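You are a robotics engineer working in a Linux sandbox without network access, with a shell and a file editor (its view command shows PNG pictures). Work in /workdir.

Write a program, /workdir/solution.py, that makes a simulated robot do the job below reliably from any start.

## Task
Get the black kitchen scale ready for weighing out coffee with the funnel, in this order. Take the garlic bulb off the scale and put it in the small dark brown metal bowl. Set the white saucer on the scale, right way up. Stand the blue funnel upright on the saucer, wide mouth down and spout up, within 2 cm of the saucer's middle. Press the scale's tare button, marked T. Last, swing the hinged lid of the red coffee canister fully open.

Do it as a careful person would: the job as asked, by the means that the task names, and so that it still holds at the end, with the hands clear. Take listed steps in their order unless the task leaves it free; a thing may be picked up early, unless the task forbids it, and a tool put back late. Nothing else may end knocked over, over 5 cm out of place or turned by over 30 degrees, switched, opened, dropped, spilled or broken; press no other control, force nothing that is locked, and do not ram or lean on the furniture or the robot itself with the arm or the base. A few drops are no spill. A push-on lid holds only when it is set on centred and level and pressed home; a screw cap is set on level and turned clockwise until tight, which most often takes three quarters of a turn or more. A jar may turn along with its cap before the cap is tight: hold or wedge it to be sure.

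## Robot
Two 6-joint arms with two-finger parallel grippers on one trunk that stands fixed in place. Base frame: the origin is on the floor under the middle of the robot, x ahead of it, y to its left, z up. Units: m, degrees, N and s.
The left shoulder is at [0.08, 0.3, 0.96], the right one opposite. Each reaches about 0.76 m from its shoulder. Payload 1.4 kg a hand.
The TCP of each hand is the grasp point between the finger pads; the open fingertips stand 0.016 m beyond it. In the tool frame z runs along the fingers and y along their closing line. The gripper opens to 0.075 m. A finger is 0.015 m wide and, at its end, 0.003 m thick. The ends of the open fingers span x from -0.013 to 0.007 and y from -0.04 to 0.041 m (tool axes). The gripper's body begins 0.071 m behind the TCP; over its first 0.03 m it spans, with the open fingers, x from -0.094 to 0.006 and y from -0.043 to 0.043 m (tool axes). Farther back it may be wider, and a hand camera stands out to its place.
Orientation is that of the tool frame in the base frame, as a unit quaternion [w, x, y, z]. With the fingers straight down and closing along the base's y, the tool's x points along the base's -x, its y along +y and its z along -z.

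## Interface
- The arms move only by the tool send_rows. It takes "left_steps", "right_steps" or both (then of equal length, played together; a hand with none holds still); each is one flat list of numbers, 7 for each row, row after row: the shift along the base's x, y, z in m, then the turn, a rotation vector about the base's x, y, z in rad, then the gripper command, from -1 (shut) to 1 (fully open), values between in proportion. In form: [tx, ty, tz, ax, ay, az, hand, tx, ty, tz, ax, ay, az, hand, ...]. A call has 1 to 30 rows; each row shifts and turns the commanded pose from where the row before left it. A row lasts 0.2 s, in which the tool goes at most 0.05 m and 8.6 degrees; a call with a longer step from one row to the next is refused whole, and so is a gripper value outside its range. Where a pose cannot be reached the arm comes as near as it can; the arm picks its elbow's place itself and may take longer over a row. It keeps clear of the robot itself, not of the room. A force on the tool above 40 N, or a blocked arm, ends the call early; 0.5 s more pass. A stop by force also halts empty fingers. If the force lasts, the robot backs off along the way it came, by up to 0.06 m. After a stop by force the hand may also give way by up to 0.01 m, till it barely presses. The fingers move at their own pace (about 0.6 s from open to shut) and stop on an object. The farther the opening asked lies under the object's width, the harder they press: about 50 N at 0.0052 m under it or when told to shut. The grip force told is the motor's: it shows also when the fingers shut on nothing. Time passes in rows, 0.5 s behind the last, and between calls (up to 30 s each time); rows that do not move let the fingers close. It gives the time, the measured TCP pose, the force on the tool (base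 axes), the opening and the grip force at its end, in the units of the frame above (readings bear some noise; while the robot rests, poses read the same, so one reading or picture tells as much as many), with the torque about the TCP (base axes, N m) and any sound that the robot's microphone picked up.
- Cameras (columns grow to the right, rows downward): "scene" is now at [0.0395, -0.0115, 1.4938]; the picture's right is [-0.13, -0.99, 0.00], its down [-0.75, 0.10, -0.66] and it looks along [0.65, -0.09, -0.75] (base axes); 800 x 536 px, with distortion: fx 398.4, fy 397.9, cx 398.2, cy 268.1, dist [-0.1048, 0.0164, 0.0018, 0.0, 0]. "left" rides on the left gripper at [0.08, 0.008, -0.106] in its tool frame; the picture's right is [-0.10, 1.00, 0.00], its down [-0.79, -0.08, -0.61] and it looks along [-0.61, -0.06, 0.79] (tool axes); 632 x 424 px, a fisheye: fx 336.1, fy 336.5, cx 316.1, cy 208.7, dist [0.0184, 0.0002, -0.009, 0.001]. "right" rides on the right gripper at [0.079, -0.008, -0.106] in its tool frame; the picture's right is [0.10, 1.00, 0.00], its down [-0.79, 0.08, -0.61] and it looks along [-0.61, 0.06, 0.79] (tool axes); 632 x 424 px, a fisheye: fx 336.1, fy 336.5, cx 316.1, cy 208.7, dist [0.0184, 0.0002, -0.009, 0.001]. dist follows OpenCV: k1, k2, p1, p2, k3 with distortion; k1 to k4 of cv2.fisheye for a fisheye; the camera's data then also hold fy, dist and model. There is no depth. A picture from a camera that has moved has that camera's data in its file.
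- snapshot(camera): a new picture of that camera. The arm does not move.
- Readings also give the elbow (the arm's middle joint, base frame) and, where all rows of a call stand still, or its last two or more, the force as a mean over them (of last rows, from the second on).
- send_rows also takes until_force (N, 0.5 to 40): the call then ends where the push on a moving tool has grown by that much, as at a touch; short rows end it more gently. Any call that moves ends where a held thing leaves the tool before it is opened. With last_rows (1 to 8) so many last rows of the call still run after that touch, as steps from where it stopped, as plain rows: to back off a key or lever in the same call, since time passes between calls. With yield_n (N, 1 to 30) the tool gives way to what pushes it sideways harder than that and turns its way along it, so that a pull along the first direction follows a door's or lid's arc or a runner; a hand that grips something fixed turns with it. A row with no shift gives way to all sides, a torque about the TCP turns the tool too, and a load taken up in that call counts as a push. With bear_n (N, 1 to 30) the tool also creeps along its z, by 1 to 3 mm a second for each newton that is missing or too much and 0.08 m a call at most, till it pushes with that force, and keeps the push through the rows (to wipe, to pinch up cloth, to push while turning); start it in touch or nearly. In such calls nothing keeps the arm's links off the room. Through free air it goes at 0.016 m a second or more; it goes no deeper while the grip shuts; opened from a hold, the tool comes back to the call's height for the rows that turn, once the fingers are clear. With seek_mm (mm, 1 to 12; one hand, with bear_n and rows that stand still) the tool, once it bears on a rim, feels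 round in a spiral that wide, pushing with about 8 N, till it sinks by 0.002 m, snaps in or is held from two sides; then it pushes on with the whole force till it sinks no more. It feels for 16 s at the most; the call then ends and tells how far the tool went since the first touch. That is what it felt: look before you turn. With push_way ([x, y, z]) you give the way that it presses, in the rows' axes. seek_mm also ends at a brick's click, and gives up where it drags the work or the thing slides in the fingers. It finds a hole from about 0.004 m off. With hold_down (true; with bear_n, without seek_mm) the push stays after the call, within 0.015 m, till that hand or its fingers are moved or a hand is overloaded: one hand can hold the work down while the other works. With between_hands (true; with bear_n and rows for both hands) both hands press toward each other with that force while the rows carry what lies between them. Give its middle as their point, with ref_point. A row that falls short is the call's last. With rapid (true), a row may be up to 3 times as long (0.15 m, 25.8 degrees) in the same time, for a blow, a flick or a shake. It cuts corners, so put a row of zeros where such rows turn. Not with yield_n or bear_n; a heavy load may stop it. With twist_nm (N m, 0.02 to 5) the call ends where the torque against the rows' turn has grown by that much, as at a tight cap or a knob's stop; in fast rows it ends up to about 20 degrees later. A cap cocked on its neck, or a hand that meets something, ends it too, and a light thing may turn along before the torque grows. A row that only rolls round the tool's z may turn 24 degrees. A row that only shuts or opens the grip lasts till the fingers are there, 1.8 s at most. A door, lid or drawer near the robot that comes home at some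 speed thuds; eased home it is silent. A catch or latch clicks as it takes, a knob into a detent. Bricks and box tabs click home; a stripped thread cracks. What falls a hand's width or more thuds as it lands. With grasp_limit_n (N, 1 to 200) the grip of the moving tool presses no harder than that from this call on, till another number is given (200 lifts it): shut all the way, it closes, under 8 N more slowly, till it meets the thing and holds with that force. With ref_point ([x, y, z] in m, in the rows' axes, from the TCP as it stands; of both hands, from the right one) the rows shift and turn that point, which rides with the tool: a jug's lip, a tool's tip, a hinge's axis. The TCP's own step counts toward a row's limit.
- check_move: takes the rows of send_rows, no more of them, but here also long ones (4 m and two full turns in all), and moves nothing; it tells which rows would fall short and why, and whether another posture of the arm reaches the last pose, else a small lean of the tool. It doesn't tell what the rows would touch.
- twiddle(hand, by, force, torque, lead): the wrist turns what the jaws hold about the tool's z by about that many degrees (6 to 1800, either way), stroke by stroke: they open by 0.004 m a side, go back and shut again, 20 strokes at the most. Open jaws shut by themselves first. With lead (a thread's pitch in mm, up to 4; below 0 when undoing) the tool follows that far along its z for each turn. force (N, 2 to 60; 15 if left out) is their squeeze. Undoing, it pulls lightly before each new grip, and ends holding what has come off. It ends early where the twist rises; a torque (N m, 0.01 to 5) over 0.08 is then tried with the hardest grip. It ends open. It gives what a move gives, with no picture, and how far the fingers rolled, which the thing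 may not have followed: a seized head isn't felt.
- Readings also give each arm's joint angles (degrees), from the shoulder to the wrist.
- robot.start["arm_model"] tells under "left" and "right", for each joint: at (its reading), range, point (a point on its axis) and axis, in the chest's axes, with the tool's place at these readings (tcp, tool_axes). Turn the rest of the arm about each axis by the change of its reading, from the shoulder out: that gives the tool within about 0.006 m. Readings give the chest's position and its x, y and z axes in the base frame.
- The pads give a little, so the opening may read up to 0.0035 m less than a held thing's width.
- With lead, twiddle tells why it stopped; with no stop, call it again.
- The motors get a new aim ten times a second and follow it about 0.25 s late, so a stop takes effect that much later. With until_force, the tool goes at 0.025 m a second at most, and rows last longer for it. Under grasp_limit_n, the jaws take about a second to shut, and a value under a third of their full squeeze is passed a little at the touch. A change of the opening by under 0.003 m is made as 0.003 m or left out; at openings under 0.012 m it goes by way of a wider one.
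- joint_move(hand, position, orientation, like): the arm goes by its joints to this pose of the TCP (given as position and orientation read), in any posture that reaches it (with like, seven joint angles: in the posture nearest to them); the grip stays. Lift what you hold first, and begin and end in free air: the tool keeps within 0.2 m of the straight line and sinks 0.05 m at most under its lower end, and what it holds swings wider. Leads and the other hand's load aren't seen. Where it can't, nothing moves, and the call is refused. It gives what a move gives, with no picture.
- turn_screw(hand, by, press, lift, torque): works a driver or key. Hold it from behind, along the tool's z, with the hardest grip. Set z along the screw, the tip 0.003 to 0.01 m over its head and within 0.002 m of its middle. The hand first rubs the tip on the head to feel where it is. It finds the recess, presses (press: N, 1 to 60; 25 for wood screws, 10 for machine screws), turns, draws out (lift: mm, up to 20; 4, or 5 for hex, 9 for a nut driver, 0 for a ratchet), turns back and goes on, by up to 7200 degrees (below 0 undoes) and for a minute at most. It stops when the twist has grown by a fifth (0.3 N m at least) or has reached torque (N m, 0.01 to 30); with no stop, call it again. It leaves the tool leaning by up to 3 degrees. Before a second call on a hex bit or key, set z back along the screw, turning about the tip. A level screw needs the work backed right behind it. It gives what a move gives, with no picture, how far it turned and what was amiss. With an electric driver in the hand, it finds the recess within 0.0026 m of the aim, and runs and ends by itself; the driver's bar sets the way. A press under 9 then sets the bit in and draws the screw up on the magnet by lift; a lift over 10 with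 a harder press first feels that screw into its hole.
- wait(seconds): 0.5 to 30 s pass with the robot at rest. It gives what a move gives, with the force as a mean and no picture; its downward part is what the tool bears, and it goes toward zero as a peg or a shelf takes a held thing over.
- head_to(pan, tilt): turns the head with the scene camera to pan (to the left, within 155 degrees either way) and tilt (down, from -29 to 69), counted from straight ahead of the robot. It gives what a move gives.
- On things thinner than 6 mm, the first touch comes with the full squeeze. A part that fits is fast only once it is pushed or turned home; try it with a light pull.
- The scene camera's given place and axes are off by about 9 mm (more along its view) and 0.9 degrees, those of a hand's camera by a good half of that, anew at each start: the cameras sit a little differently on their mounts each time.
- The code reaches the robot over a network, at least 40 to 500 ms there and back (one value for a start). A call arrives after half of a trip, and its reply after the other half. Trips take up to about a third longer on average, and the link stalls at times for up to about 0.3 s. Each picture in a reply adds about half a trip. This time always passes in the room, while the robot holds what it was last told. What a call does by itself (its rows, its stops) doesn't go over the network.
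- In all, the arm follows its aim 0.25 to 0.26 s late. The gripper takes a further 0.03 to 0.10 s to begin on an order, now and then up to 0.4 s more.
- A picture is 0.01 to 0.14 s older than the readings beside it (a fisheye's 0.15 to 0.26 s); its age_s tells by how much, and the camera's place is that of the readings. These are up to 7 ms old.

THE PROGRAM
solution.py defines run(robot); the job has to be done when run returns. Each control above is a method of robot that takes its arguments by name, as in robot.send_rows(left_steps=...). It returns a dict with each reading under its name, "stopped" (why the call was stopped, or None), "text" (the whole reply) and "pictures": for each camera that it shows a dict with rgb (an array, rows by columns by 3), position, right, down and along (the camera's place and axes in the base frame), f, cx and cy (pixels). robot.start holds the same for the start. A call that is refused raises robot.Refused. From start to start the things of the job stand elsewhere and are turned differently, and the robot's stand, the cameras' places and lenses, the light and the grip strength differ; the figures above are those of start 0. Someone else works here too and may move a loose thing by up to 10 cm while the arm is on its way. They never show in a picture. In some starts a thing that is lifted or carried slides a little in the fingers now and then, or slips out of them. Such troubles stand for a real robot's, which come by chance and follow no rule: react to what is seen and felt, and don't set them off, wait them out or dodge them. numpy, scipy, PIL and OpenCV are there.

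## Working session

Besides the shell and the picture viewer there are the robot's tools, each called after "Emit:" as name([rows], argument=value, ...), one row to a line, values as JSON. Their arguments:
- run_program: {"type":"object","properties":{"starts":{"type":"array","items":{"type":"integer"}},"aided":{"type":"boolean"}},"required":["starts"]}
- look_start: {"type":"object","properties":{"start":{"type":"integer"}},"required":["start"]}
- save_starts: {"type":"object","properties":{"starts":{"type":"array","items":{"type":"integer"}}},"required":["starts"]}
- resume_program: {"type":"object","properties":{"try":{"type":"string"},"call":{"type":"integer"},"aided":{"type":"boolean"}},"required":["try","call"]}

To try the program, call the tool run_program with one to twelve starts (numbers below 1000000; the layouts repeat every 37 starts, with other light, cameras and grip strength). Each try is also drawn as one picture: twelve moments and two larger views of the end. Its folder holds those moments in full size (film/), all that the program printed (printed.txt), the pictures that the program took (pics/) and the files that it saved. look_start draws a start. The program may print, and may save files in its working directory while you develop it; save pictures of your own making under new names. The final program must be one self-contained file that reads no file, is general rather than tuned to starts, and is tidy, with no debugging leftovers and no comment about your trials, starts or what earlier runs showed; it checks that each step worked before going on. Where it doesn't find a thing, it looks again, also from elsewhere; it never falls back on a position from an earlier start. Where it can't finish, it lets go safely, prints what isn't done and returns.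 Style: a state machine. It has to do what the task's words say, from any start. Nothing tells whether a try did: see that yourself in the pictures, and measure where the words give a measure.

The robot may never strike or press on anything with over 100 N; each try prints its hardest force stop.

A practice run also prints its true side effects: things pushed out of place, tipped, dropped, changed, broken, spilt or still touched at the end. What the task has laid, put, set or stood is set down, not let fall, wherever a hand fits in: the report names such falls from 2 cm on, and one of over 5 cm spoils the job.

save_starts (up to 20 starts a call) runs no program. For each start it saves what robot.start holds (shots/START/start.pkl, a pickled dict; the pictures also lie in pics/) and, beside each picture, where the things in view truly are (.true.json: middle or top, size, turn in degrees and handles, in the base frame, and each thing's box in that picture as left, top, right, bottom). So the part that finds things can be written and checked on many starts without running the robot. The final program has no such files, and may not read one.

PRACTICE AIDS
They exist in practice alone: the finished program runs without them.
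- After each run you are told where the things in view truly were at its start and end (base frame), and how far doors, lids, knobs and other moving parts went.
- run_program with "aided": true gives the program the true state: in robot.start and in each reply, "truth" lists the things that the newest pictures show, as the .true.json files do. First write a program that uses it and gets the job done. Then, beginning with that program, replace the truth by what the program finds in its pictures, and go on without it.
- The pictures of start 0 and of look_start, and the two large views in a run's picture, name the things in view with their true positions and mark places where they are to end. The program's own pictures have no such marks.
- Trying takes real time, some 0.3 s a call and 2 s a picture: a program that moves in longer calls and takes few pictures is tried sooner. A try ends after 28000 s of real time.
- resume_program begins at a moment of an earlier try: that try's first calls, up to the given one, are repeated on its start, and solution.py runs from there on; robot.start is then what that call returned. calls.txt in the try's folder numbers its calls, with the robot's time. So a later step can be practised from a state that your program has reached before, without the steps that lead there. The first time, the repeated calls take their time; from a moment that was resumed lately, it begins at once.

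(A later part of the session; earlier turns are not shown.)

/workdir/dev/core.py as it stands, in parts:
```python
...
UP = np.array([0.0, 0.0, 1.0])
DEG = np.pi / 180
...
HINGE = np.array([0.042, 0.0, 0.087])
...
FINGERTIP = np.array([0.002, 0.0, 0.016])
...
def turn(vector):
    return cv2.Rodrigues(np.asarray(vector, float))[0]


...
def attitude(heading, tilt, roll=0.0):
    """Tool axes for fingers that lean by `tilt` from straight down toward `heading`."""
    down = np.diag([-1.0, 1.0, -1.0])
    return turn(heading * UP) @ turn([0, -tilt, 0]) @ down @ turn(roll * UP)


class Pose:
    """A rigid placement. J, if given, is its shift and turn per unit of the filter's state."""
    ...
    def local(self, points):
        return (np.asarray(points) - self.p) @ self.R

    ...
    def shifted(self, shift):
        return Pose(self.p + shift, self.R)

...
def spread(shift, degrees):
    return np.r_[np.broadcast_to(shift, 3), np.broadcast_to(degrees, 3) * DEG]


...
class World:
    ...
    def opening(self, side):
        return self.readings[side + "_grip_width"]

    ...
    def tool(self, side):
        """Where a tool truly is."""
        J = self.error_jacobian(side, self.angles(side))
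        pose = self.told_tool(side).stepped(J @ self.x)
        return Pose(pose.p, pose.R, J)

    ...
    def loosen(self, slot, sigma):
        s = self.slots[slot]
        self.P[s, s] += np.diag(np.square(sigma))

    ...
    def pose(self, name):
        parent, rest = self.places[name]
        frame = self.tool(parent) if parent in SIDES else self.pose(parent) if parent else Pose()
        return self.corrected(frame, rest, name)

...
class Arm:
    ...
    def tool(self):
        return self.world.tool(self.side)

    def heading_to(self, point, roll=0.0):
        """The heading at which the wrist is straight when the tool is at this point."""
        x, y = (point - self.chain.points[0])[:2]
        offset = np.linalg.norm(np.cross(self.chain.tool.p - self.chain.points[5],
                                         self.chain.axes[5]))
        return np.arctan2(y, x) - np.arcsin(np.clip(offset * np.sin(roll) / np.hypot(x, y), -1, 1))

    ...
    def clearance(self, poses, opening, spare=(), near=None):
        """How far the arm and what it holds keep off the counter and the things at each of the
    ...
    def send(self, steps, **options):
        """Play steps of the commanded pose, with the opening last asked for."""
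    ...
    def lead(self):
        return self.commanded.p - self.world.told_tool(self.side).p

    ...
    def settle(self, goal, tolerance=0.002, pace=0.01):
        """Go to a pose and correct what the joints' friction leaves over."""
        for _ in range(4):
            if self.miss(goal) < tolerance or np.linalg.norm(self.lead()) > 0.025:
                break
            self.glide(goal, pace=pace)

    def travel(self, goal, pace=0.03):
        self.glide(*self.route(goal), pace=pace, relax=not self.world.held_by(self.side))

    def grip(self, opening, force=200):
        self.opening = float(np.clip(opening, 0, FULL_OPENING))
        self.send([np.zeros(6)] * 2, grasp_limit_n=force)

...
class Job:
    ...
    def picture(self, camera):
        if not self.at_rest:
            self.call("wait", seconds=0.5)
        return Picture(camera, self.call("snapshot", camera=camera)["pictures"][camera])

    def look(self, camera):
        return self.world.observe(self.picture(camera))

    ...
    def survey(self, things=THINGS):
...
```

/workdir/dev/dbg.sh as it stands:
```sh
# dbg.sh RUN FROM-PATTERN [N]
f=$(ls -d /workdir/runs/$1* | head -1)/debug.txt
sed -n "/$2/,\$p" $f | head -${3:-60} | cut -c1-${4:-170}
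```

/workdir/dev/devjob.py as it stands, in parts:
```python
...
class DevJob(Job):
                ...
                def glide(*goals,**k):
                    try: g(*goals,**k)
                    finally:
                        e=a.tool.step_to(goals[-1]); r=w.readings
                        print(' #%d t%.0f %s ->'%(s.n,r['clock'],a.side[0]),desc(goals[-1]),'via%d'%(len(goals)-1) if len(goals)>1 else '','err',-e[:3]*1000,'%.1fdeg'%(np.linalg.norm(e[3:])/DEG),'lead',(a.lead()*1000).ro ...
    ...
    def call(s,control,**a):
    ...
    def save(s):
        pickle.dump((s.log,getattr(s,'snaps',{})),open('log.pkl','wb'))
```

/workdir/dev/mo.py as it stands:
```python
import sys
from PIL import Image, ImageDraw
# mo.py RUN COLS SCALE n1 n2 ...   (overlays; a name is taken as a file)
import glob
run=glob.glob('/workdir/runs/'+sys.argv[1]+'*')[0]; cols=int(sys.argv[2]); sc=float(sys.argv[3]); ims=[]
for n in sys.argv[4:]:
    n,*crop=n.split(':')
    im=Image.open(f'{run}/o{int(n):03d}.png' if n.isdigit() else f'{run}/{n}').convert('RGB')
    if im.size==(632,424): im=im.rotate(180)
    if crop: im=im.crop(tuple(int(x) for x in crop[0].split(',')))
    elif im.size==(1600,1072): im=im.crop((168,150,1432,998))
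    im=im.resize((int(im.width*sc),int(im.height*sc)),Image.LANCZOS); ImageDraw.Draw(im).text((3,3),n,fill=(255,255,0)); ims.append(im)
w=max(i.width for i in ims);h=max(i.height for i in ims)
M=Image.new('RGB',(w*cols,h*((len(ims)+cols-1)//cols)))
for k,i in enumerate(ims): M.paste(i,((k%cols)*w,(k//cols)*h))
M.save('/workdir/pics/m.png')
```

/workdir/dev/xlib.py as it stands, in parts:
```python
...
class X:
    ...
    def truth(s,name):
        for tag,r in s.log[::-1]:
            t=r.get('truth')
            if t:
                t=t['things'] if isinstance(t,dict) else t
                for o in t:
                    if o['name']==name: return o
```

```bash
cd /workdir && cat > solution.py <<'E'
import sys; sys.path.insert(0,'/workdir/dev')
from devjob import *
def can(j):
    c=j.truth.get('coffee canister',{}); l=j.truth.get('coffee canister lid',{})
    return 'can',c.get('centre'),c.get('yaw'),c.get('tilt'),'lid',l.get('now')
def hold(h,t,z,a=0.0135):
    R=attitude(h*DEG,t*DEG); ah=np.array([np.cos(h*DEG),np.sin(h*DEG),0])
    return Pose(-a*ah+z*UP-R@[-0.0046,0,0.016],R)
def lid(j):
    w=j.world; L=j.arms['left']; arm=j.arms['right']; j.look('left'); j.look('right')
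    def H(a): return w.pose('canister')@hold(-73,52,.034,a)
    L.travel(H(.045)); j.look('left'); L.settle(H(.025)); j.look('left'); L.settle(H(.012),pace=.005); j.look('left')
    L.grip(0,40); j.look('left'); print(*can(j))
    r=j.call('send_rows',left_steps=[0,0,0,0,0,0,-1]*10,bear_n=12,push_way=[0,0,-1],hold_down=True); print(r['text'][:600])
    w.loosen('canister',spread([.003,.003,0],[0,0,3])); j.look('left'); print(*can(j))
    arm.opening=0
    def at(R,phi,rho,off=0.005): return Pose(w.pose('canister')(HINGE+turn([0,phi*DEG,0])@[-rho,-.002,-off])-R@FINGERTIP,R)
    for roll in (90,-90):
        R=attitude(32*DEG,86*DEG,roll*DEG); print(roll,arm.clearance([at(R,-5,.092),at(R,60,.07),at(R,105,.068)],0,['lid']))
    R=attitude(32*DEG,86*DEG,90*DEG); back=-R[:,2]*[1,1,0]
    arm.travel(at(R,-5,.091).shifted(.05*back)); j.look('right'); arm.settle(at(R,-5,.091).shifted(.018*back)); j.look('right'); arm.settle(at(R,-5,.091)); j.look('right')
    p0=arm.tool.p
    for k in range(22):
        arm.send([np.r_[0,0,.003,0,0,0]]*2+[np.zeros(6)]*2); heard=w.readings.get('heard'); j.picture('scene')
        print('LIFT',j.n,(arm.tool.p-p0)*1000,'lead',arm.lead()*1000,w.readings['right_ft_force'],w.readings['left_ft_force'],heard,*can(j))
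        if arm.tool.p[2]-p0[2]>0.03: break
    arm.glide(at(R,-8,.092),relax=True,pace=.005); j.picture('scene'); print(*can(j)); j.picture('right')
def run(robot):
    sys.stdout=open('debug.txt','w')
    j=DevJob(robot); w=j.world
    try:
        j.survey(); print('== lid'); lid(j)
    except Exception: traceback.print_exc(file=sys.stdout)
    j.save(); sys.stdout.flush()
E
```

```text
(no output)
```

Emit:
run_program(starts=[7], aided=true)

```text
start 7: the program ran to its end; ended at 38 s after 22 calls; force stops 0; side effects: coffee caddy is still touched; picture: runs/014_start7/film.png
truly, at the start (base frame, m): garlic middle [0.493, 0.042, 0.936], turned 162.0 degrees; copper bowl middle [0.369, -0.187, 0.93], turned -42.0 degrees; saucer middle [0.371, 0.219, 0.911], turned 108.0 degrees; kitchen scale pan top [0.498, 0.0, 0.918], turned -90.0 degrees; funnel middle [0.574, -0.219, 0.962], turned -90.0 degrees; kitchen scale tare button middle [0.394, -0.055, 0.919], slid to -0.0 (shut 0.0, open 0.002); coffee canister lid middle [0.558, 0.2, 0.989], turned to -0.0 degrees (shut 0.0, open 105.0); matches box middle [0.58, -0.34, 0.915], turned -90.0 degrees; strainer middle [0.5, -0.423, 1.291], turned -90.0 degrees; wooden spoon middle [0.747, -0.198, 1.05], turned -162.0 degrees; coffee canister middle [0.56, 0.2, 0.942], turned -90.0 degrees; tea strainer middle [0.67, -0.434, 1.279], turned -90.0 degrees; kitchen scale middle [0.48, 0.0, 0.909], turned -90.0 degrees; spoon crock middle [0.795, -0.2, 0.975], turned -90.0 degrees; utensil unit top drawer middle [0.544, -0.215, 0.719], slid to 0.0 (shut 0.0, open 0.43); wooden spoon middle [0.801, -0.273, 1.089], turned -147.0 degrees
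truly, at the end (base frame, m): garlic middle [0.493, 0.042, 0.936], turned 162.0 degrees; copper bowl middle [0.369, -0.187, 0.93], turned -42.0 degrees; saucer middle [0.371, 0.219, 0.911], turned 108.0 degrees; kitchen scale pan top [0.498, 0.0, 0.918], turned -90.0 degrees; funnel middle [0.574, -0.219, 0.962], turned -90.0 degrees; kitchen scale tare button middle [0.394, -0.055, 0.919], slid to -0.0 (shut 0.0, open 0.002); coffee canister lid middle [0.567, 0.175, 0.989], turned to -0.0 degrees (shut 0.0, open 105.0); coffee canister middle [0.568, 0.176, 0.942], turned -63.0 degrees; spatula middle [0.742, 0.246, 1.027], turned -141.0 degrees; utensil caddy middle [0.776, 0.217, 0.97], turned -90.0 degrees; spatula middle [0.733, 0.186, 1.039], turned -126.0 degrees; kitchen scale middle [0.48, 0.0, 0.909], turned -90.0 degrees; silicone pot grip middle [0.25, -0.542, 1.051], turned -90.0 degrees; serving spoon middle [0.789, 0.261, 1.035], turned -156.0 degrees; kettle whistle middle [0.711, 0.416, 1.069], turned to -0.0 degrees (shut 0.0, open 70.0); serving spoon middle [0.786, 0.18, 1.023], turned -147.0 degrees
truly, parts that move: kitchen scale tare button slides from 0 (shut) to 2 (open) mm: -0 at the start, -0 to -0 on the way, -0 at the end; coffee canister lid turns from 0 (shut) to 105 (open) degrees: -0 at the start, -0 to -0 on the way, -0 at the end; utensil unit top drawer slides from 0 (shut) to 430 (open) mm: 0 at the start, 0 to 0 on the way, 0 at the end; front right gas knob turns from 0 (shut) to 180 (open) degrees: 0 at the start, 0 to 0 on the way, 0 at the end; back right gas knob turns from 0 (shut) to 180 (open) degrees: 0 at the start, 0 to 0 on the way, 0 at the end; oven function knob turns from 0 (shut) to 120 (open) degrees: 0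 at the start, 0 to 0 on the way, 0 at the end; kettle whistle turns from 0 (shut) to 70 (open) degrees: -0 at the start, -0 to -0 on the way, -0 at the end
```

```bash
cd /workdir && sh dev/dbg.sh 014 "== lid" 50 230; ls runs/014_start7/*.png
```

```text
== lid
 #6 look left  can+(2 1 1) lid+0 fun+(0 12 0) sca+(0 0 -0) sau+(0 -1 -1) bow+(3 -1 -0) gar? FF
 #7 look right  can+(1 1 1) lid+0 fun+(2 11 -0) sca+(0 0 -0) sau+(-1 -1 -1) bowX(3 -2 -0) gar+(3 -1 1) FF
 #8 t19 l -> (532 260 941) h-72 t52 r-0 via1 err [-2.  -0.3  1.1] 0.6deg lead [ 2.  0. -1.] F [-8. -4. -1.] w74.9
 #10 look left  canX(1 1 1) lid+0 fun? scaX(0 0 -0) sau+(-1 -1 -1) bowX(3 -2 -0) gar? xF
 #11 t24 l -> (537 242 941) h-72 t52 r0  err [ 0.9  3.5 -4.9] 1.5deg lead [ 1. -3.  4.] F [4. 2. 0.] w74.9
 #12 t25 l -> (537 242 941) h-72 t52 r0  err [-0.1  0.6 -4.1] 0.7deg lead [ 1. -4.  8.] F [ 6.  2. -0.] w74.9
 #13 t26 l -> (537 242 941) h-72 t52 r0  err [-0.8 -1.1  0. ] 0.2deg lead [ 2. -3.  8.] F [ 5.  2. -0.] w74.9
 #15 look left  can+(1 1 0) lid+0 fun? scaX(0 0 -0) sau+(-1 -1 -1) bow+(3 -2 -0) gar? FF
 #16 t30 l -> (541 230 941) h-72 t52 r0  err [-2.1  2.5 -0.3] 0.6deg lead [ 4. -5.  8.] F [-3.  2.  0.] w74.9
 #17 t31 l -> (541 230 941) h-72 t52 r0  err [-1.5  2.  -0.4] 0.7deg lead [ 6. -7.  8.] F [4. 4. 1.] w74.9
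 #18 t32 l -> (541 230 941) h-72 t52 r0  err [-1.3  1.9 -0.3] 0.8deg lead [ 7. -9.  9.] F [-0.  2. -0.] w74.9
 #19 t33 l -> (541 230 941) h-72 t52 r0  err [-1.3  1.7 -0.3] 0.7deg lead [  9. -11.   9.] F [-1.  3. -0.] w74.9
 #21 look left  can+(2 3 0) lidX0 fun? scaX(0 0 -0) sau+(-1 -1 -1) bow+(3 -1 -0) gar? FF
 #22 STOPPED stopped in row 1 (left hand): the held thing left the tool; the commanded pose is now the measured one
 #22 grip {'left_grip_width': 0.007, 'left_gripper_force': 0.1, 'right_grip_width': 0.0749, 'right_gripper_force': 0.0}
Traceback (most recent call last):
  File "solution.py", line 32, in run
    j.survey(); print('== lid'); lid(j)
                                 ~~~^^^
  File "solution.py", line 13, in lid
    L.grip(0,40); j.look('left'); print(*can(j))
    ~~~~~~^^^^^^
  File "/workdir/dev/core.py", line 837, in grip
    self.send([np.zeros(6)] * 2, grasp_limit_n=force)
    ~~~~~~~~~^^^^^^^^^^^^^^^^^^^^^^^^^^^^^^^^^^^^^^^^
  File "/workdir/dev/core.py", line 802, in send
    raise Setback(f"the {self.side} arm was stopped: {reply['stopped']}")
core.Setback: the left arm was stopped: stopped in row 1 (left hand): the held thing left the tool; the commanded pose is now the measured one
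runs/014_start7/film.png
runs/014_start7/o005.png
runs/014_start7/o006.png
runs/014_start7/o007.png
runs/014_start7/o010.png
runs/014_start7/o015.png
runs/014_start7/o021.png
```

```bash
cd /workdir && python3 dev/mo.py 014 2 1.0 10 15 21; ls runs/014_start7/film
```

```text
00_0s.png
01_6s.png
02_6s.png
03_7s.png
04_13s.png
05_19s.png
06_19s.png
07_25s.png
08_30s.png
09_38s.png
10_38s.png
11_38s.png
```

View /workdir/pics/m.png

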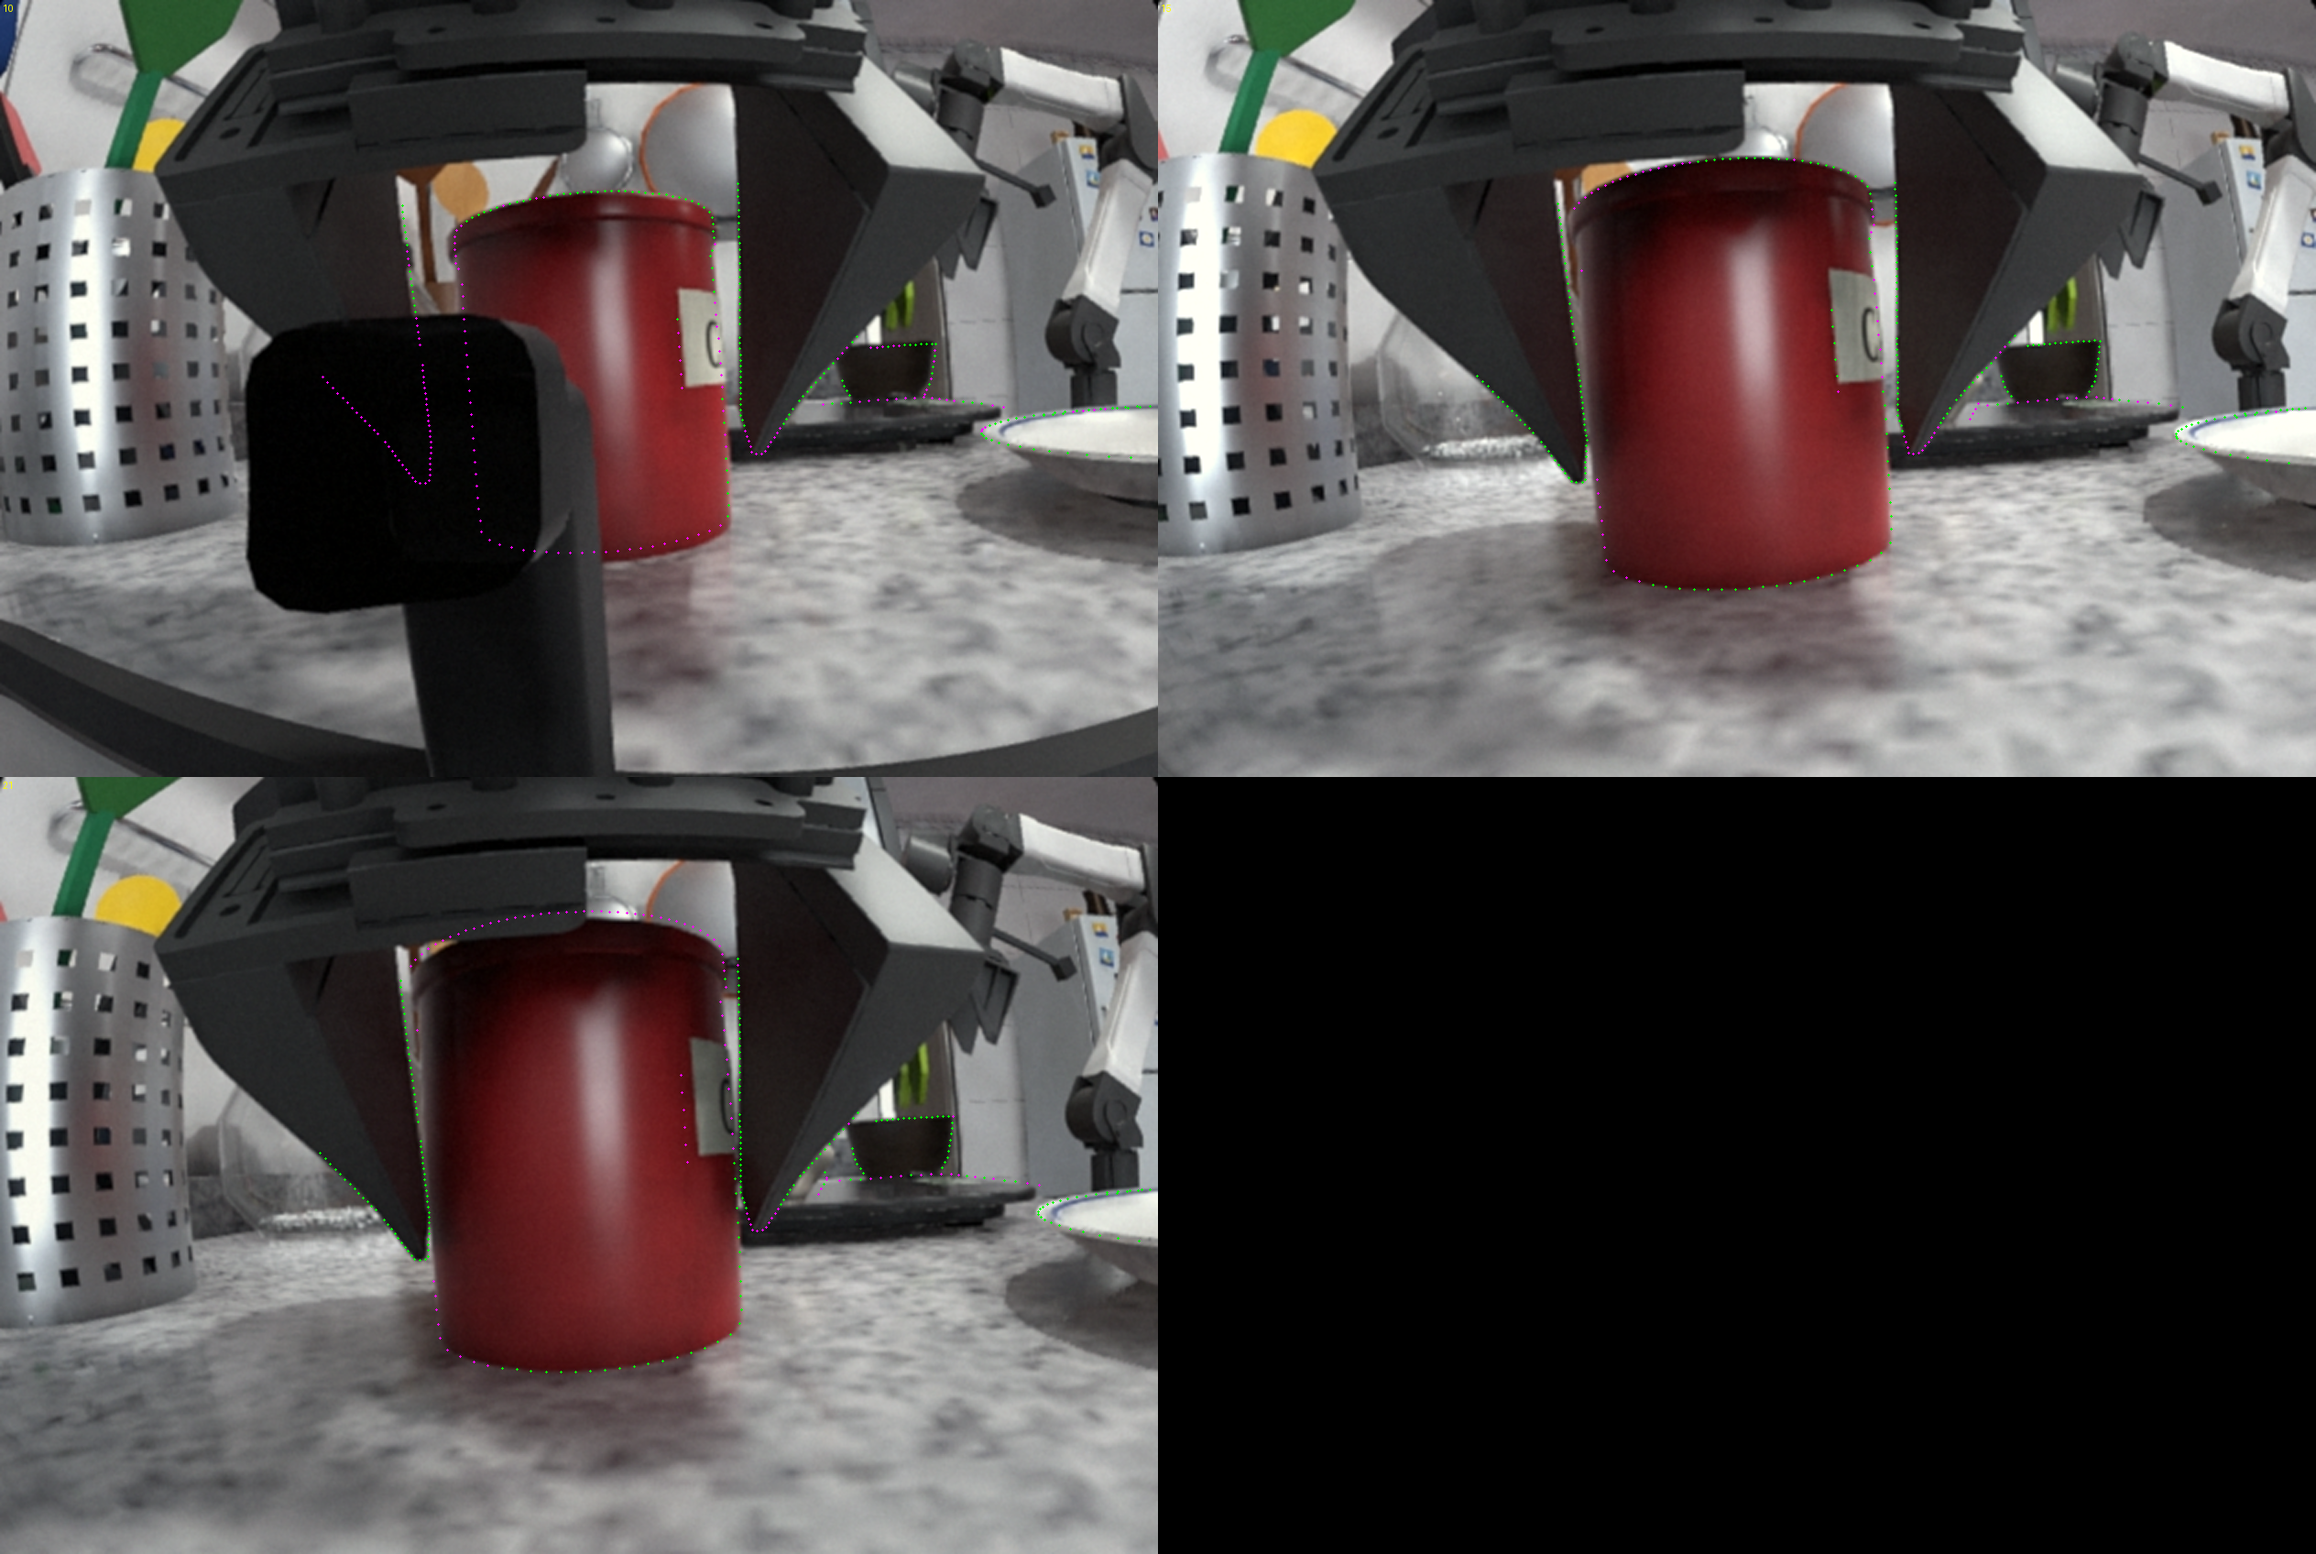

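View /workdir/runs/014_start7/film.png

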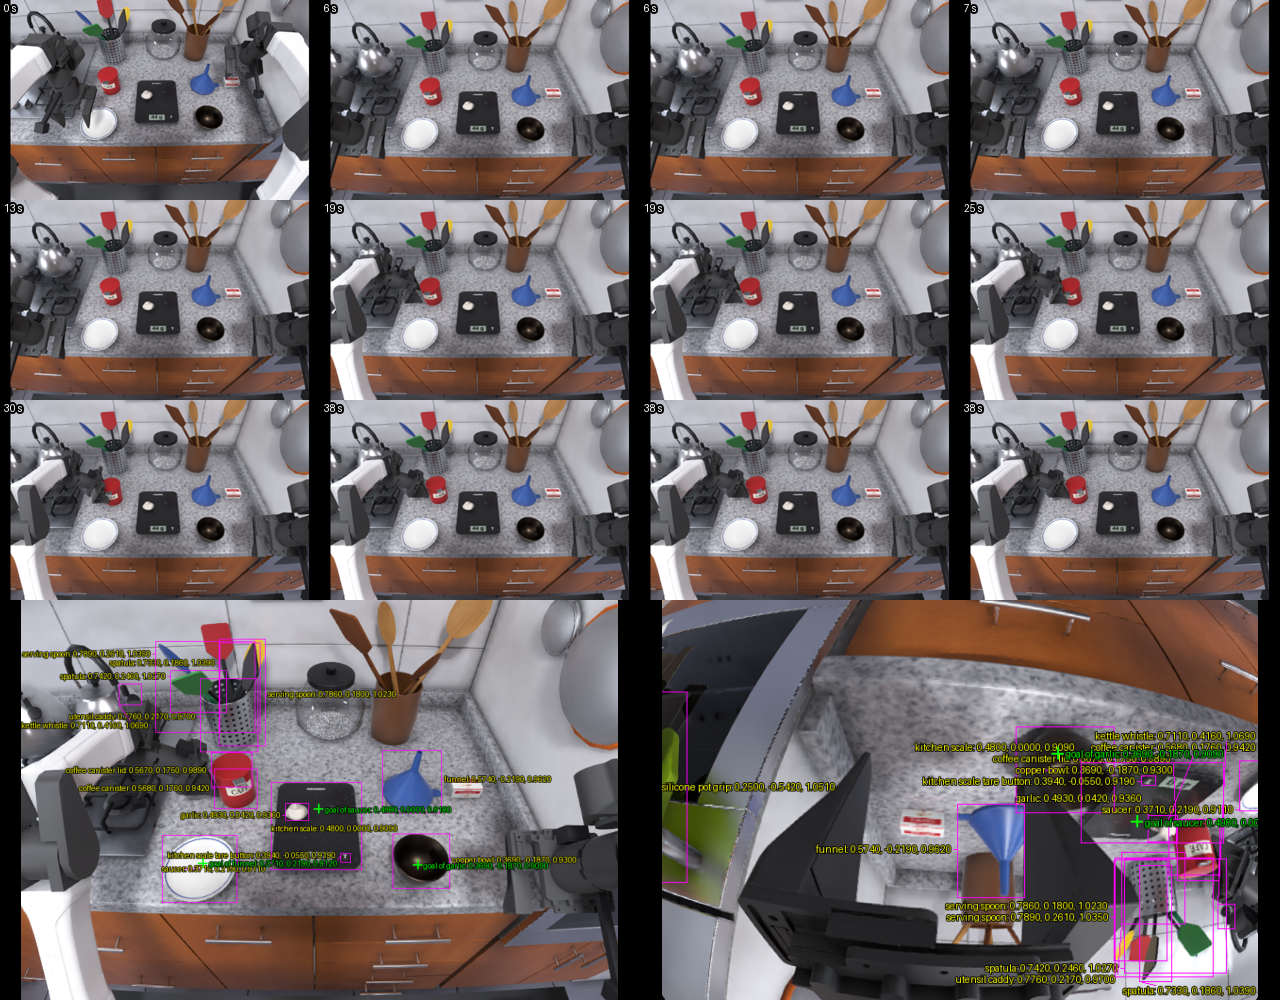

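```bash
cd /workdir && cat > solution.py <<'E'
import sys; sys.path.insert(0,'/workdir/dev')
from devjob import *
def can(j):
    c=j.truth.get('coffee canister',{}); l=j.truth.get('coffee canister lid',{})
    return 'can',c.get('centre'),c.get('yaw'),c.get('tilt'),'lid',l.get('now')
def hold(h,t,z,a=0.0135):
    R=attitude(h*DEG,t*DEG); ah=np.array([np.cos(h*DEG),np.sin(h*DEG),0])
    return Pose(-a*ah+z*UP-R@[-0.0046,0,0.016],R)
def lid(j):
    w=j.world; L=j.arms['left']; j.look('left')
    for t,z,f in ((58,.055,8),(58,.055,20),(50,.04,15)):
        def H(a): return w.pose('canister')@hold(-5,t,z,a)
        L.travel(H(.045)); j.look('left'); L.settle(H(.024)); j.look('left'); L.settle(H(.022),tolerance=.001); print(*can(j))
        L.glide(H(.007),pace=.003); w.loosen('canister',spread([.003,.003,0],[0,0,3])); j.look('left'); print('IN',*can(j),w.pose('canister').local(L.tool([-0.0046,0,0.016]))*1000)
        try:
            L.grip(0,f); j.picture('left'); print('GRIP',f,*can(j),w.opening('left'))
            j.call('wait',seconds=5); j.picture('left'); print('WAIT',*can(j),w.opening('left'))
            L.send([np.r_[-.005,0,0,0,0,0]]*6+[np.zeros(6)]*2); j.picture('left'); print('PULL',*can(j),w.opening('left'),L.lead()*1000)
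        except Setback as e: print(e); j.picture('left'); print('LOST',*can(j))
        L.grip(0.075); L.glide(L.tool.shifted([-.04,0,0]),relax=True,pace=.01)
        w.loosen('canister',spread([.02,.02,0],[0,0,10])); j.look('left'); j.look('scene')
def run(robot):
    sys.stdout=open('debug.txt','w')
    j=DevJob(robot); w=j.world
    try:
        j.survey(); print('== lid'); lid(j)
    except Exception: traceback.print_exc(file=sys.stdout)
    j.save(); sys.stdout.flush()
E
```

```text
(no output)
```

Emit:
run_program(starts=[2], aided=true)

```text
start 2: the program ran to its end; ended at 106 s after 79 calls; force stops 0; side effects: none; picture: runs/015_start2/film.png
truly, at the start (base frame, m): garlic middle [0.632, 0.006, 0.936], turned -103.0 degrees; copper bowl middle [0.453, -0.265, 0.93], turned -108.0 degrees; saucer middle [0.46, 0.276, 0.911], turned -4.0 degrees; kitchen scale pan top [0.598, 0.0, 0.918], turned -90.0 degrees; funnel middle [0.629, -0.199, 0.962], turned -90.0 degrees; kitchen scale tare button middle [0.494, -0.055, 0.919], slid to -0.0 (shut 0.0, open 0.002); coffee canister lid middle [0.658, 0.2, 0.989], turned to -0.0 degrees (shut 0.0, open 105.0); front right gas knob middle [0.56, 0.55, 0.919], turned to 0.0 degrees (shut 0.0, open 180.0); coffee canister middle [0.66, 0.2, 0.942], turned -90.0 degrees; matches box middle [0.68, -0.34, 0.915], turned -90.0 degrees; utensil unit top drawer middle [0.644, -0.215, 0.719], slid to 0.0 (shut 0.0, open 0.43); back right gas knob middle [0.56, 0.613, 0.919], turned to 0.0 degrees (shut 0.0, open 180.0); kitchen scale middle [0.58, 0.0, 0.909], turned -90.0 degrees
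truly, at the end (base frame, m): garlic middle [0.632, 0.006, 0.936], turned -103.0 degrees; copper bowl middle [0.453, -0.265, 0.93], turned -108.0 degrees; saucer middle [0.46, 0.276, 0.911], turned -4.0 degrees; kitchen scale pan top [0.598, 0.0, 0.918], turned -90.0 degrees; funnel middle [0.629, -0.199, 0.962], turned -90.0 degrees; kitchen scale tare button middle [0.494, -0.055, 0.919], slid to -0.0 (shut 0.0, open 0.002); coffee canister lid middle [0.698, 0.193, 0.989], turned to 0.0 degrees (shut 0.0, open 105.0); coffee canister middle [0.7, 0.193, 0.942], turned -98.0 degrees; kitchen scale middle [0.58, 0.0, 0.909], turned -90.0 degrees; spatula middle [0.842, 0.246, 1.027], turned -141.0 degrees; spatula middle [0.833, 0.186, 1.039], turned -126.0 degrees; utensil caddy middle [0.876, 0.217, 0.97], turned -90.0 degrees; silicone pot grip middle [0.35, -0.542, 1.051], turned -90.0 degrees; serving spoon middle [0.889, 0.261, 1.035], turned -156.0 degrees; serving spoon middle [0.886, 0.18, 1.023], turned -147.0 degrees; kettle whistle middle [0.811, 0.416, 1.069], turned to -0.0 degrees (shut 0.0, open 70.0)
truly, parts that move: kitchen scale tare button slides from 0 (shut) to 2 (open) mm: -0 at the start, -0 to -0 on the way, -0 at the end; coffee canister lid turns from 0 (shut) to 105 (open) degrees: -0 at the start, -0 to -0 on the way, 0 at the end; front right gas knob turns from 0 (shut) to 180 (open) degrees: 0 at the start, 0 to 0 on the way, 0 at the end; utensil unit top drawer slides from 0 (shut) to 430 (open) mm: 0 at the start, 0 to 0 on the way, 0 at the end; back right gas knob turns from 0 (shut) to 180 (open) degrees: 0 at the start, 0 to 0 on the way, 0 at the end; kettle whistle turns from 0 (shut) to 70 (open) degrees: -0 at the start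, -0 to -0 on the way, -0 at the end
```

```bash
cd /workdir && sh dev/dbg.sh 015 "== lid" 80 200 | grep -v look
```

```text
== lid
 #7 t16 l -> (590 209 960) h-4 t58 r0 via1 err [-4.4  2.3  0.1] 0.7deg lead [ 4. -2. -0.] F [-5.  1.  0.] w75.1
 #10 t20 l -> (610 207 960) h-4 t58 r0  err [ 2.2 -1.3  3.8] 0.8deg lead [ 2. -1. -4.] F [-5.  2. -0.] w75.1
 #11 t21 l -> (610 207 960) h-4 t58 r0  err [ 1.7 -0.3  2.8] 0.7deg lead [ 1. -1. -7.] F [-3.  2.  1.] w75.1
 #12 t22 l -> (610 207 960) h-4 t58 r0  err [ 0.3 -0.1 -0.5] 0.3deg lead [ 0. -0. -6.] F [-4.  1. -0.] w75.1
 #15 t25 l -> (612 207 960) h-4 t58 r0  err [-0.9 -0.7 -0.2] 0.2deg lead [ 1.  0. -6.] F [-2.  0.  1.] w75.1
 #16 t26 l -> (612 207 960) h-4 t58 r0  err [-0.5 -0.1 -0.4] 0.4deg lead [ 2.  0. -6.] F [-4.  1.  0.] w75.1
can [0.66, 0.2, 0.942] -90.0 0 lid -0.0
 #17 t28 l -> (627 206 960) h-4 t58 r0  err [-0.8  0.7 -2.6] 0.4deg lead [ 2. -0. -3.] F [-6.  0. -0.] w75.1
IN can [0.662, 0.199, 0.942] -92.0 0 lid -0.0 [-10.   -0.2  52.4]
 #20 grip {'left_grip_width': 0.0721, 'left_gripper_force': 6.9, 'right_grip_width': 0.0751, 'right_gripper_force': 0.0}
GRIP 8 can [0.663, 0.198, 0.942] -93.0 0 lid -0.0 0.0721
WAIT can [0.663, 0.198, 0.942] -93.0 0 lid -0.0 0.0721
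 #25 STOPPED stopped in row 5 (left hand): the held thing left the tool; the commanded pose is now the measured one
the left arm was stopped: stopped in row 5 (left hand): the held thing left the tool; the commanded pose is now the measured one
LOST can [0.665, 0.197, 0.942] -91.0 0 lid -0.0
 #28 grip {'left_grip_width': 0.0751, 'left_gripper_force': 0.0, 'right_grip_width': 0.0751, 'right_gripper_force': 0.1}
 #29 t44 l -> (566 207 947) h-4 t57 r1  err [ 1.7  1.9 -7. ] 1.0deg lead [-2. -2.  7.] F [5. 0. 1.] w75.1
 #33 t49 l -> (591 206 960) h-6 t58 r0 via1 err [-0.1 -1.1  3.6] 0.2deg lead [ 0.  1. -4.] F [-1. -0.  3.] w75.1
 #36 t52 l -> (613 205 960) h-6 t58 r-0  err [-1.  -0.2  0. ] 0.3deg lead [ 1.  1. -4.] F [-3.  0.  0.] w75.1
 #39 t56 l -> (615 205 960) h-6 t58 r0  err [-0.   0.2 -0.6] 0.3deg lead [ 1.  1. -3.] F [-6.  1. -1.] w75.1
can [0.666, 0.197, 0.942] -91.0 0 lid -0.0
 #40 t58 l -> (630 204 960) h-6 t58 r0  err [-0.5  0.8  0.5] 0.2deg lead [ 2.  0. -4.] F [-7.  1. -0.] w75.1
IN can [0.666, 0.197, 0.942] -92.0 0 lid -0.0 [-8.1  1.3 55.7]
 #43 STOPPED stopped in row 1 (left hand): the held thing left the tool; the commanded pose is now the measured one
 #43 grip {'left_grip_width': 0.0327, 'left_gripper_force': 0.1, 'right_grip_width': 0.0751, 'right_gripper_force': 0.0}
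the left arm was stopped: stopped in row 1 (left hand): the held thing left the tool; the commanded pose is now the measured one
LOST can [0.694, 0.195, 0.943] -97.0 0 lid 0.0
 #46 grip {'left_grip_width': 0.0745, 'left_gripper_force': 0.0, 'right_grip_width': 0.0751, 'right_gripper_force': 0.0}
 #47 t68 l -> (589 205 960) h-6 t58 r0  err [ 2.1  1.8 -6.2] 0.9deg lead [-2. -2.  6.] F [ 6.  0. -1.] w74.5
 #51 t72 l -> (622 211 947) h-11 t50 r-0 via1 err [-1.3 -0.3  5.6] 0.8deg lead [ 1.  0. -6.] F [-6.  1. -2.] w74.5
 #54 t75 l -> (644 208 947) h-11 t50 r0  err [ 1.6 -0.1 -1.8] 0.2deg lead [-0.  0. -4.] F [-7.  1. -2.] w74.5
 #55 t76 l -> (644 208 947) h-11 t50 r0  err [-0.7  0.2 -2.7] 0.5deg lead [ 0.  0. -1.] F [ 4. -2.  1.] w74.5
 #56 t77 l -> (644 208 947) h-11 t50 r0  err [-0.8  0.6 -3.1] 0.6deg lead [ 1. -0.  2.] F [-4.  0. -1.] w74.5
 #57 t78 l -> (644 208 947) h-11 t50 r0  err [ 1.3 -0.3 -1.2] 0.3deg lead [ 0. -0.  3.] F [ 4. -0.  1.] w74.5
 #60 t81 l -> (646 207 947) h-11 t50 r0  err [-0.9  1.9  0.7] 0.3deg lead [ 1. -2.  2.] F [-0.  1. -1.] w74.5
 #61 t82 l -> (646 207 947) h-11 t50 r0  err [0.7 0.3 3.8] 0.4deg lead [ 0. -2. -1.] F [ 1. -0. -0.] w74.5
 #62 t83 l -> (646 207 947) h-11 t50 r0  err [0.7 0.1 3. ] 0.4deg lead [-0. -2. -4.] F [-3.  1. -0.] w74.5
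 #63 t84 l -> (646 207 947) h-11 t50 r0  err [-0.3  0.2  1.4] 0.2deg lead [-0. -3. -6.] F [-3.  1.  0.] w74.5
can [0.694, 0.195, 0.942] -97.0 0 lid -0.0
 #64 t86 l -> (661 204 947) h-11 t50 r0  err [-1.4 -0.9 -1.5] 0.2deg lead [ 1. -2. -4.] F [-7.  1. -1.] w74.5
IN can [0.696, 0.195, 0.942] -95.0 0 lid -0.0 [-10.3   1.7  39.3]
 #67 grip {'left_grip_width': 0.0678, 'left_gripper_force': 9.3, 'right_grip_width': 0.0751, 'right_gripper_force': 0.1}
GRIP 15 can [0.7, 0.196, 0.943] -103.0 0 lid -0.0 0.0675
WAIT can [0.7, 0.195, 0.942] -103.0 0 lid -0.0 0.0675
 #72 STOPPED stopped in row 6 (left hand): the held thing left the tool; the commanded pose is now the measured one
the left arm was stopped: stopped in row 6 (left hand): the held thing left the tool; the commanded pose is now the measured one
LOST can [0.7, 0.193, 0.942] -98.0 0 lid -0.0
 #75 grip {'left_grip_width': 0.0751, 'left_gripper_force': 0.1, 'right_grip_width': 0.0751, 'right_gripper_force': 0.1}
 #76 t104 l -> (596 205 931) h-10 t49 r0  err [ 0.9  1.3 -5.3] 0.9deg lead [-1. -1.  5.] F [ 6. -0.  0.] w75.1
```

```bash
cd /workdir && cat > solution.py <<'E'
import sys; sys.path.insert(0,'/workdir/dev')
from devjob import *
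def can(j):
    c=j.truth.get('coffee canister',{}); l=j.truth.get('coffee canister lid',{})
    return 'can',c.get('centre'),c.get('yaw'),c.get('tilt'),'lid',l.get('now')
def lid(j):
    w=j.world; arm=j.arms['left']; j.look('left')
    R=attitude(arm.heading_to(w.pose('canister').p,90*DEG),87*DEG,90*DEG)
    def at(x,z): return Pose(w.pose('canister')([x,0,z])-R@[0.001,-0.0375*np.sign(R[2,1]),0.016],R)
    for rows in ([.05,.02],[.05,.04],[.10],[.14,-.04]):
        arm.travel(at(-.08,.035)); j.look('left'); arm.settle(at(-.047,.035)); j.look('left'); arm.settle(at(-.047,.035),tolerance=.001)
        try: arm.send([np.r_[0,0,z,0,0,0] for z in rows]+[np.zeros(6)]*2,rapid=True)
        except Setback as e: print(e)
        h=w.readings.get('heard'); j.picture('scene'); print('FLICK',rows,h,*can(j),w.pose('canister').local(arm.tool([0.001,-0.0375*np.sign(R[2,1]),0.016]))*1000)
        arm.glide(arm.tool.shifted([-.04,0,0]),relax=True,pace=.01); j.picture('scene'); print('AFTER',*can(j))
        if j.truth['coffee canister lid']['now']>1: j.picture('left'); break
        w.loosen('canister',spread([.02,.02,0],[0,0,10])); j.look('left'); j.look('scene')
def run(robot):
    sys.stdout=open('debug.txt','w')
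    j=DevJob(robot); w=j.world
    try:
        j.survey(); print('== lid'); lid(j)
    except Exception: traceback.print_exc(file=sys.stdout)
    j.save(); sys.stdout.flush()
E
```

```text
(no output)
```

Emit:
run_program(starts=[2], aided=true)

```text
start 2: the program ran to its end; ended at 74 s after 57 calls; force stops 0; side effects: coffee caddy was pushed out of place; picture: runs/016_start2/film.png
truly, at the start (base frame, m): garlic middle [0.632, 0.006, 0.936], turned -103.0 degrees; copper bowl middle [0.453, -0.265, 0.93], turned -108.0 degrees; saucer middle [0.46, 0.276, 0.911], turned -4.0 degrees; kitchen scale pan top [0.598, 0.0, 0.918], turned -90.0 degrees; funnel middle [0.629, -0.199, 0.962], turned -90.0 degrees; kitchen scale tare button middle [0.494, -0.055, 0.919], slid to -0.0 (shut 0.0, open 0.002); coffee canister lid middle [0.658, 0.2, 0.989], turned to -0.0 degrees (shut 0.0, open 105.0); front right gas knob middle [0.56, 0.55, 0.919], turned to 0.0 degrees (shut 0.0, open 180.0); coffee canister middle [0.66, 0.2, 0.942], turned -90.0 degrees; matches box middle [0.68, -0.34, 0.915], turned -90.0 degrees; utensil unit top drawer middle [0.644, -0.215, 0.719], slid to 0.0 (shut 0.0, open 0.43); back right gas knob middle [0.56, 0.613, 0.919], turned to 0.0 degrees (shut 0.0, open 180.0); kitchen scale middle [0.58, 0.0, 0.909], turned -90.0 degrees
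truly, at the end (base frame, m): garlic middle [0.632, 0.006, 0.936], turned -103.0 degrees; copper bowl middle [0.453, -0.265, 0.93], turned -108.0 degrees; saucer middle [0.434, 0.252, 0.911], turned 74.0 degrees; kitchen scale pan top [0.598, 0.0, 0.918], turned -90.0 degrees; funnel middle [0.629, -0.199, 0.962], turned -90.0 degrees; kitchen scale tare button middle [0.494, -0.055, 0.919], slid to -0.0 (shut 0.0, open 0.002); coffee canister lid middle [0.601, 0.209, 1.01], turned to 28.8 degrees (shut 0.0, open 105.0); coffee canister middle [0.597, 0.209, 0.942], turned -87.0 degrees; silicone pot grip middle [0.35, -0.542, 1.051], turned -90.0 degrees; kitchen scale middle [0.58, 0.0, 0.909], turned -90.0 degrees; spatula middle [0.842, 0.246, 1.027], turned -141.0 degrees; spatula middle [0.833, 0.186, 1.039], turned -126.0 degrees; silicone pot grip middle [0.35, -0.626, 1.051], turned -90.0 degrees; oven function knob middle [0.391, -0.577, 1.18], turned to 0.0 degrees (shut 0.0, open 120.0); kettle whistle middle [0.811, 0.416, 1.069], turned to -0.0 degrees (shut 0.0, open 70.0); front right gas knob middle [0.56, 0.55, 0.919], turned to 0.0 degrees (shut 0.0, open 180.0)
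truly, parts that move: kitchen scale tare button slides from 0 (shut) to 2 (open) mm: -0 at the start, -0 to -0 on the way, -0 at the end; coffee canister lid turns from 0 (shut) to 105 (open) degrees: -0 at the start, -0 to 28.8 on the way, 28.8 at the end; front right gas knob turns from 0 (shut) to 180 (open) degrees: 0 at the start, 0 to 0 on the way, 0 at the end; utensil unit top drawer slides from 0 (shut) to 430 (open) mm: 0 at the start, 0 to 0 on the way, 0 at the end; back right gas knob turns from 0 (shut) to 180 (open) degrees: 0 at the start, 0 to 0 on the way, 0 at the end; kettle whistle turns from 0 (shut) to 70 (open) degrees: -0 at the start, -0 to -0 on the way, -0 at the end; oven function knob turns from 0 (shut) to 120 (open) degrees: 0 at the start, 0 to 0 on the way, 0 at the end
```

```bash
cd /workdir && sh dev/dbg.sh 016 "== lid" 80 200 | grep -v -e look -e '->'
```

```text
== lid
FLICK [0.05, 0.02] None can [0.657, 0.201, 0.943] -90.0 0 lid 0.0 [-47.3  -0.2  88.2]
AFTER can [0.655, 0.201, 0.942] -91.0 0 lid 0.0
FLICK [0.05, 0.04] None can [0.633, 0.206, 0.954] -93.0 23 lid 0.0 [-48.3   0.1 113.4]
AFTER can [0.61, 0.207, 0.946] -88.0 6 lid 0.0
FLICK [0.1] None can [0.597, 0.209, 0.942] -87.0 0 lid 28.8 [-53.    3.  128.7]
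AFTER can [0.597, 0.209, 0.942] -87.0 0 lid 28.8
```

```bash
cd /workdir && tail -12 runs/016_start2/calls.txt | cut -c1-150; tail -14 runs/016_start2/debug.txt | cut -c1-170; python3 dev/mo.py 016 2 0.8 pics/$(ls runs/016_start2/pics | grep left.png | tail -1) pics/$(ls runs/016_start2/pics | grep scene.png | tail -1):150,50,450,350
```

```text
46 63.8 s wait
47 63.9 s snapshot
48 66.0 s send_rows
49 67.0 s send_rows
50 68.0 s send_rows
51 69.2 s send_rows
52 70.3 s wait
53 70.3 s snapshot
54 72.2 s send_rows
55 73.3 s wait
56 73.3 s snapshot
57 73.5 s snapshot
AFTER can [0.61, 0.207, 0.946] -88.0 6 lid 0.0
 #39 look left  can+(-1 -1 1)L0/6 lid+0 fun+(2 10 -0) sca+(0 0 -0) sauX(14 16 -1) bow? gar+(2 -1 3) FF
 #40 look scene  can? lid+0 fun+(2 10 -0) sca+(0 0 -0) sau? bow+(5 -3 -1) gar+(2 -0 3) 
 #41 t58 l -> (508 211 973) h-13 t87 r90 via1 err [0.9 0.1 9.8] 1.6deg lead [ -1.  -0. -10.] F [2. 0. 4.] w74.8
 #43 look left  can+(3 -1 -0) lid+0 fun+(2 10 -0) scaX(0 0 -0) sauX(13 17 2)L0/2 bow? gar+(2 -0 3) FF
 #44 t62 l -> (540 211 973) h-13 t87 r90  err [-2.7 -1.9 -1.6] 0.1deg lead [ 2.  2. -8.] F [-5.  1.  4.] w74.8
 #45 t63 l -> (540 211 973) h-13 t87 r90  err [-0.4 -0.2 -1.4] 0.2deg lead [ 2.  2. -7.] F [-3.  1.  2.] w74.8
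 #47 look left  can+(3 -1 -0) lid+0 fun+(2 10 -1) scaX(0 0 -0) sauX(19 26 19)L0/17 bow? gar+(2 -0 3) FF
 #48 t66 l -> (539 212 973) h-13 t87 r90  err [ 0.8 -0.6 -0.9] 0.5deg lead [ 1.  3. -6.] F [-2.  0.  1.] w74.8
 #49 t67 l -> (539 212 973) h-13 t87 r90  err [ 0.8 -0.3 -0.8] 0.4deg lead [ 1.  3. -5.] F [-1. -0.  1.] w74.8
 #50 t68 l -> (539 212 973) h-13 t87 r90  err [ 0.3 -0.1 -0.6] 0.3deg lead [ 0.  3. -4.] F [-1.  1.  1.] w74.8
FLICK [0.1] None can [0.597, 0.209, 0.942] -87.0 0 lid 28.8 [-53.    3.  128.7]
 #54 t72 l -> (494 214 1067) h-13 t86 r90  err [ 1.6 -1.1 -0.9] 0.2deg lead [-2.  1.  1.] F [ 3. -1. -0.] w75.1
AFTER can [0.597, 0.209, 0.942] -87.0 0 lid 28.8
```

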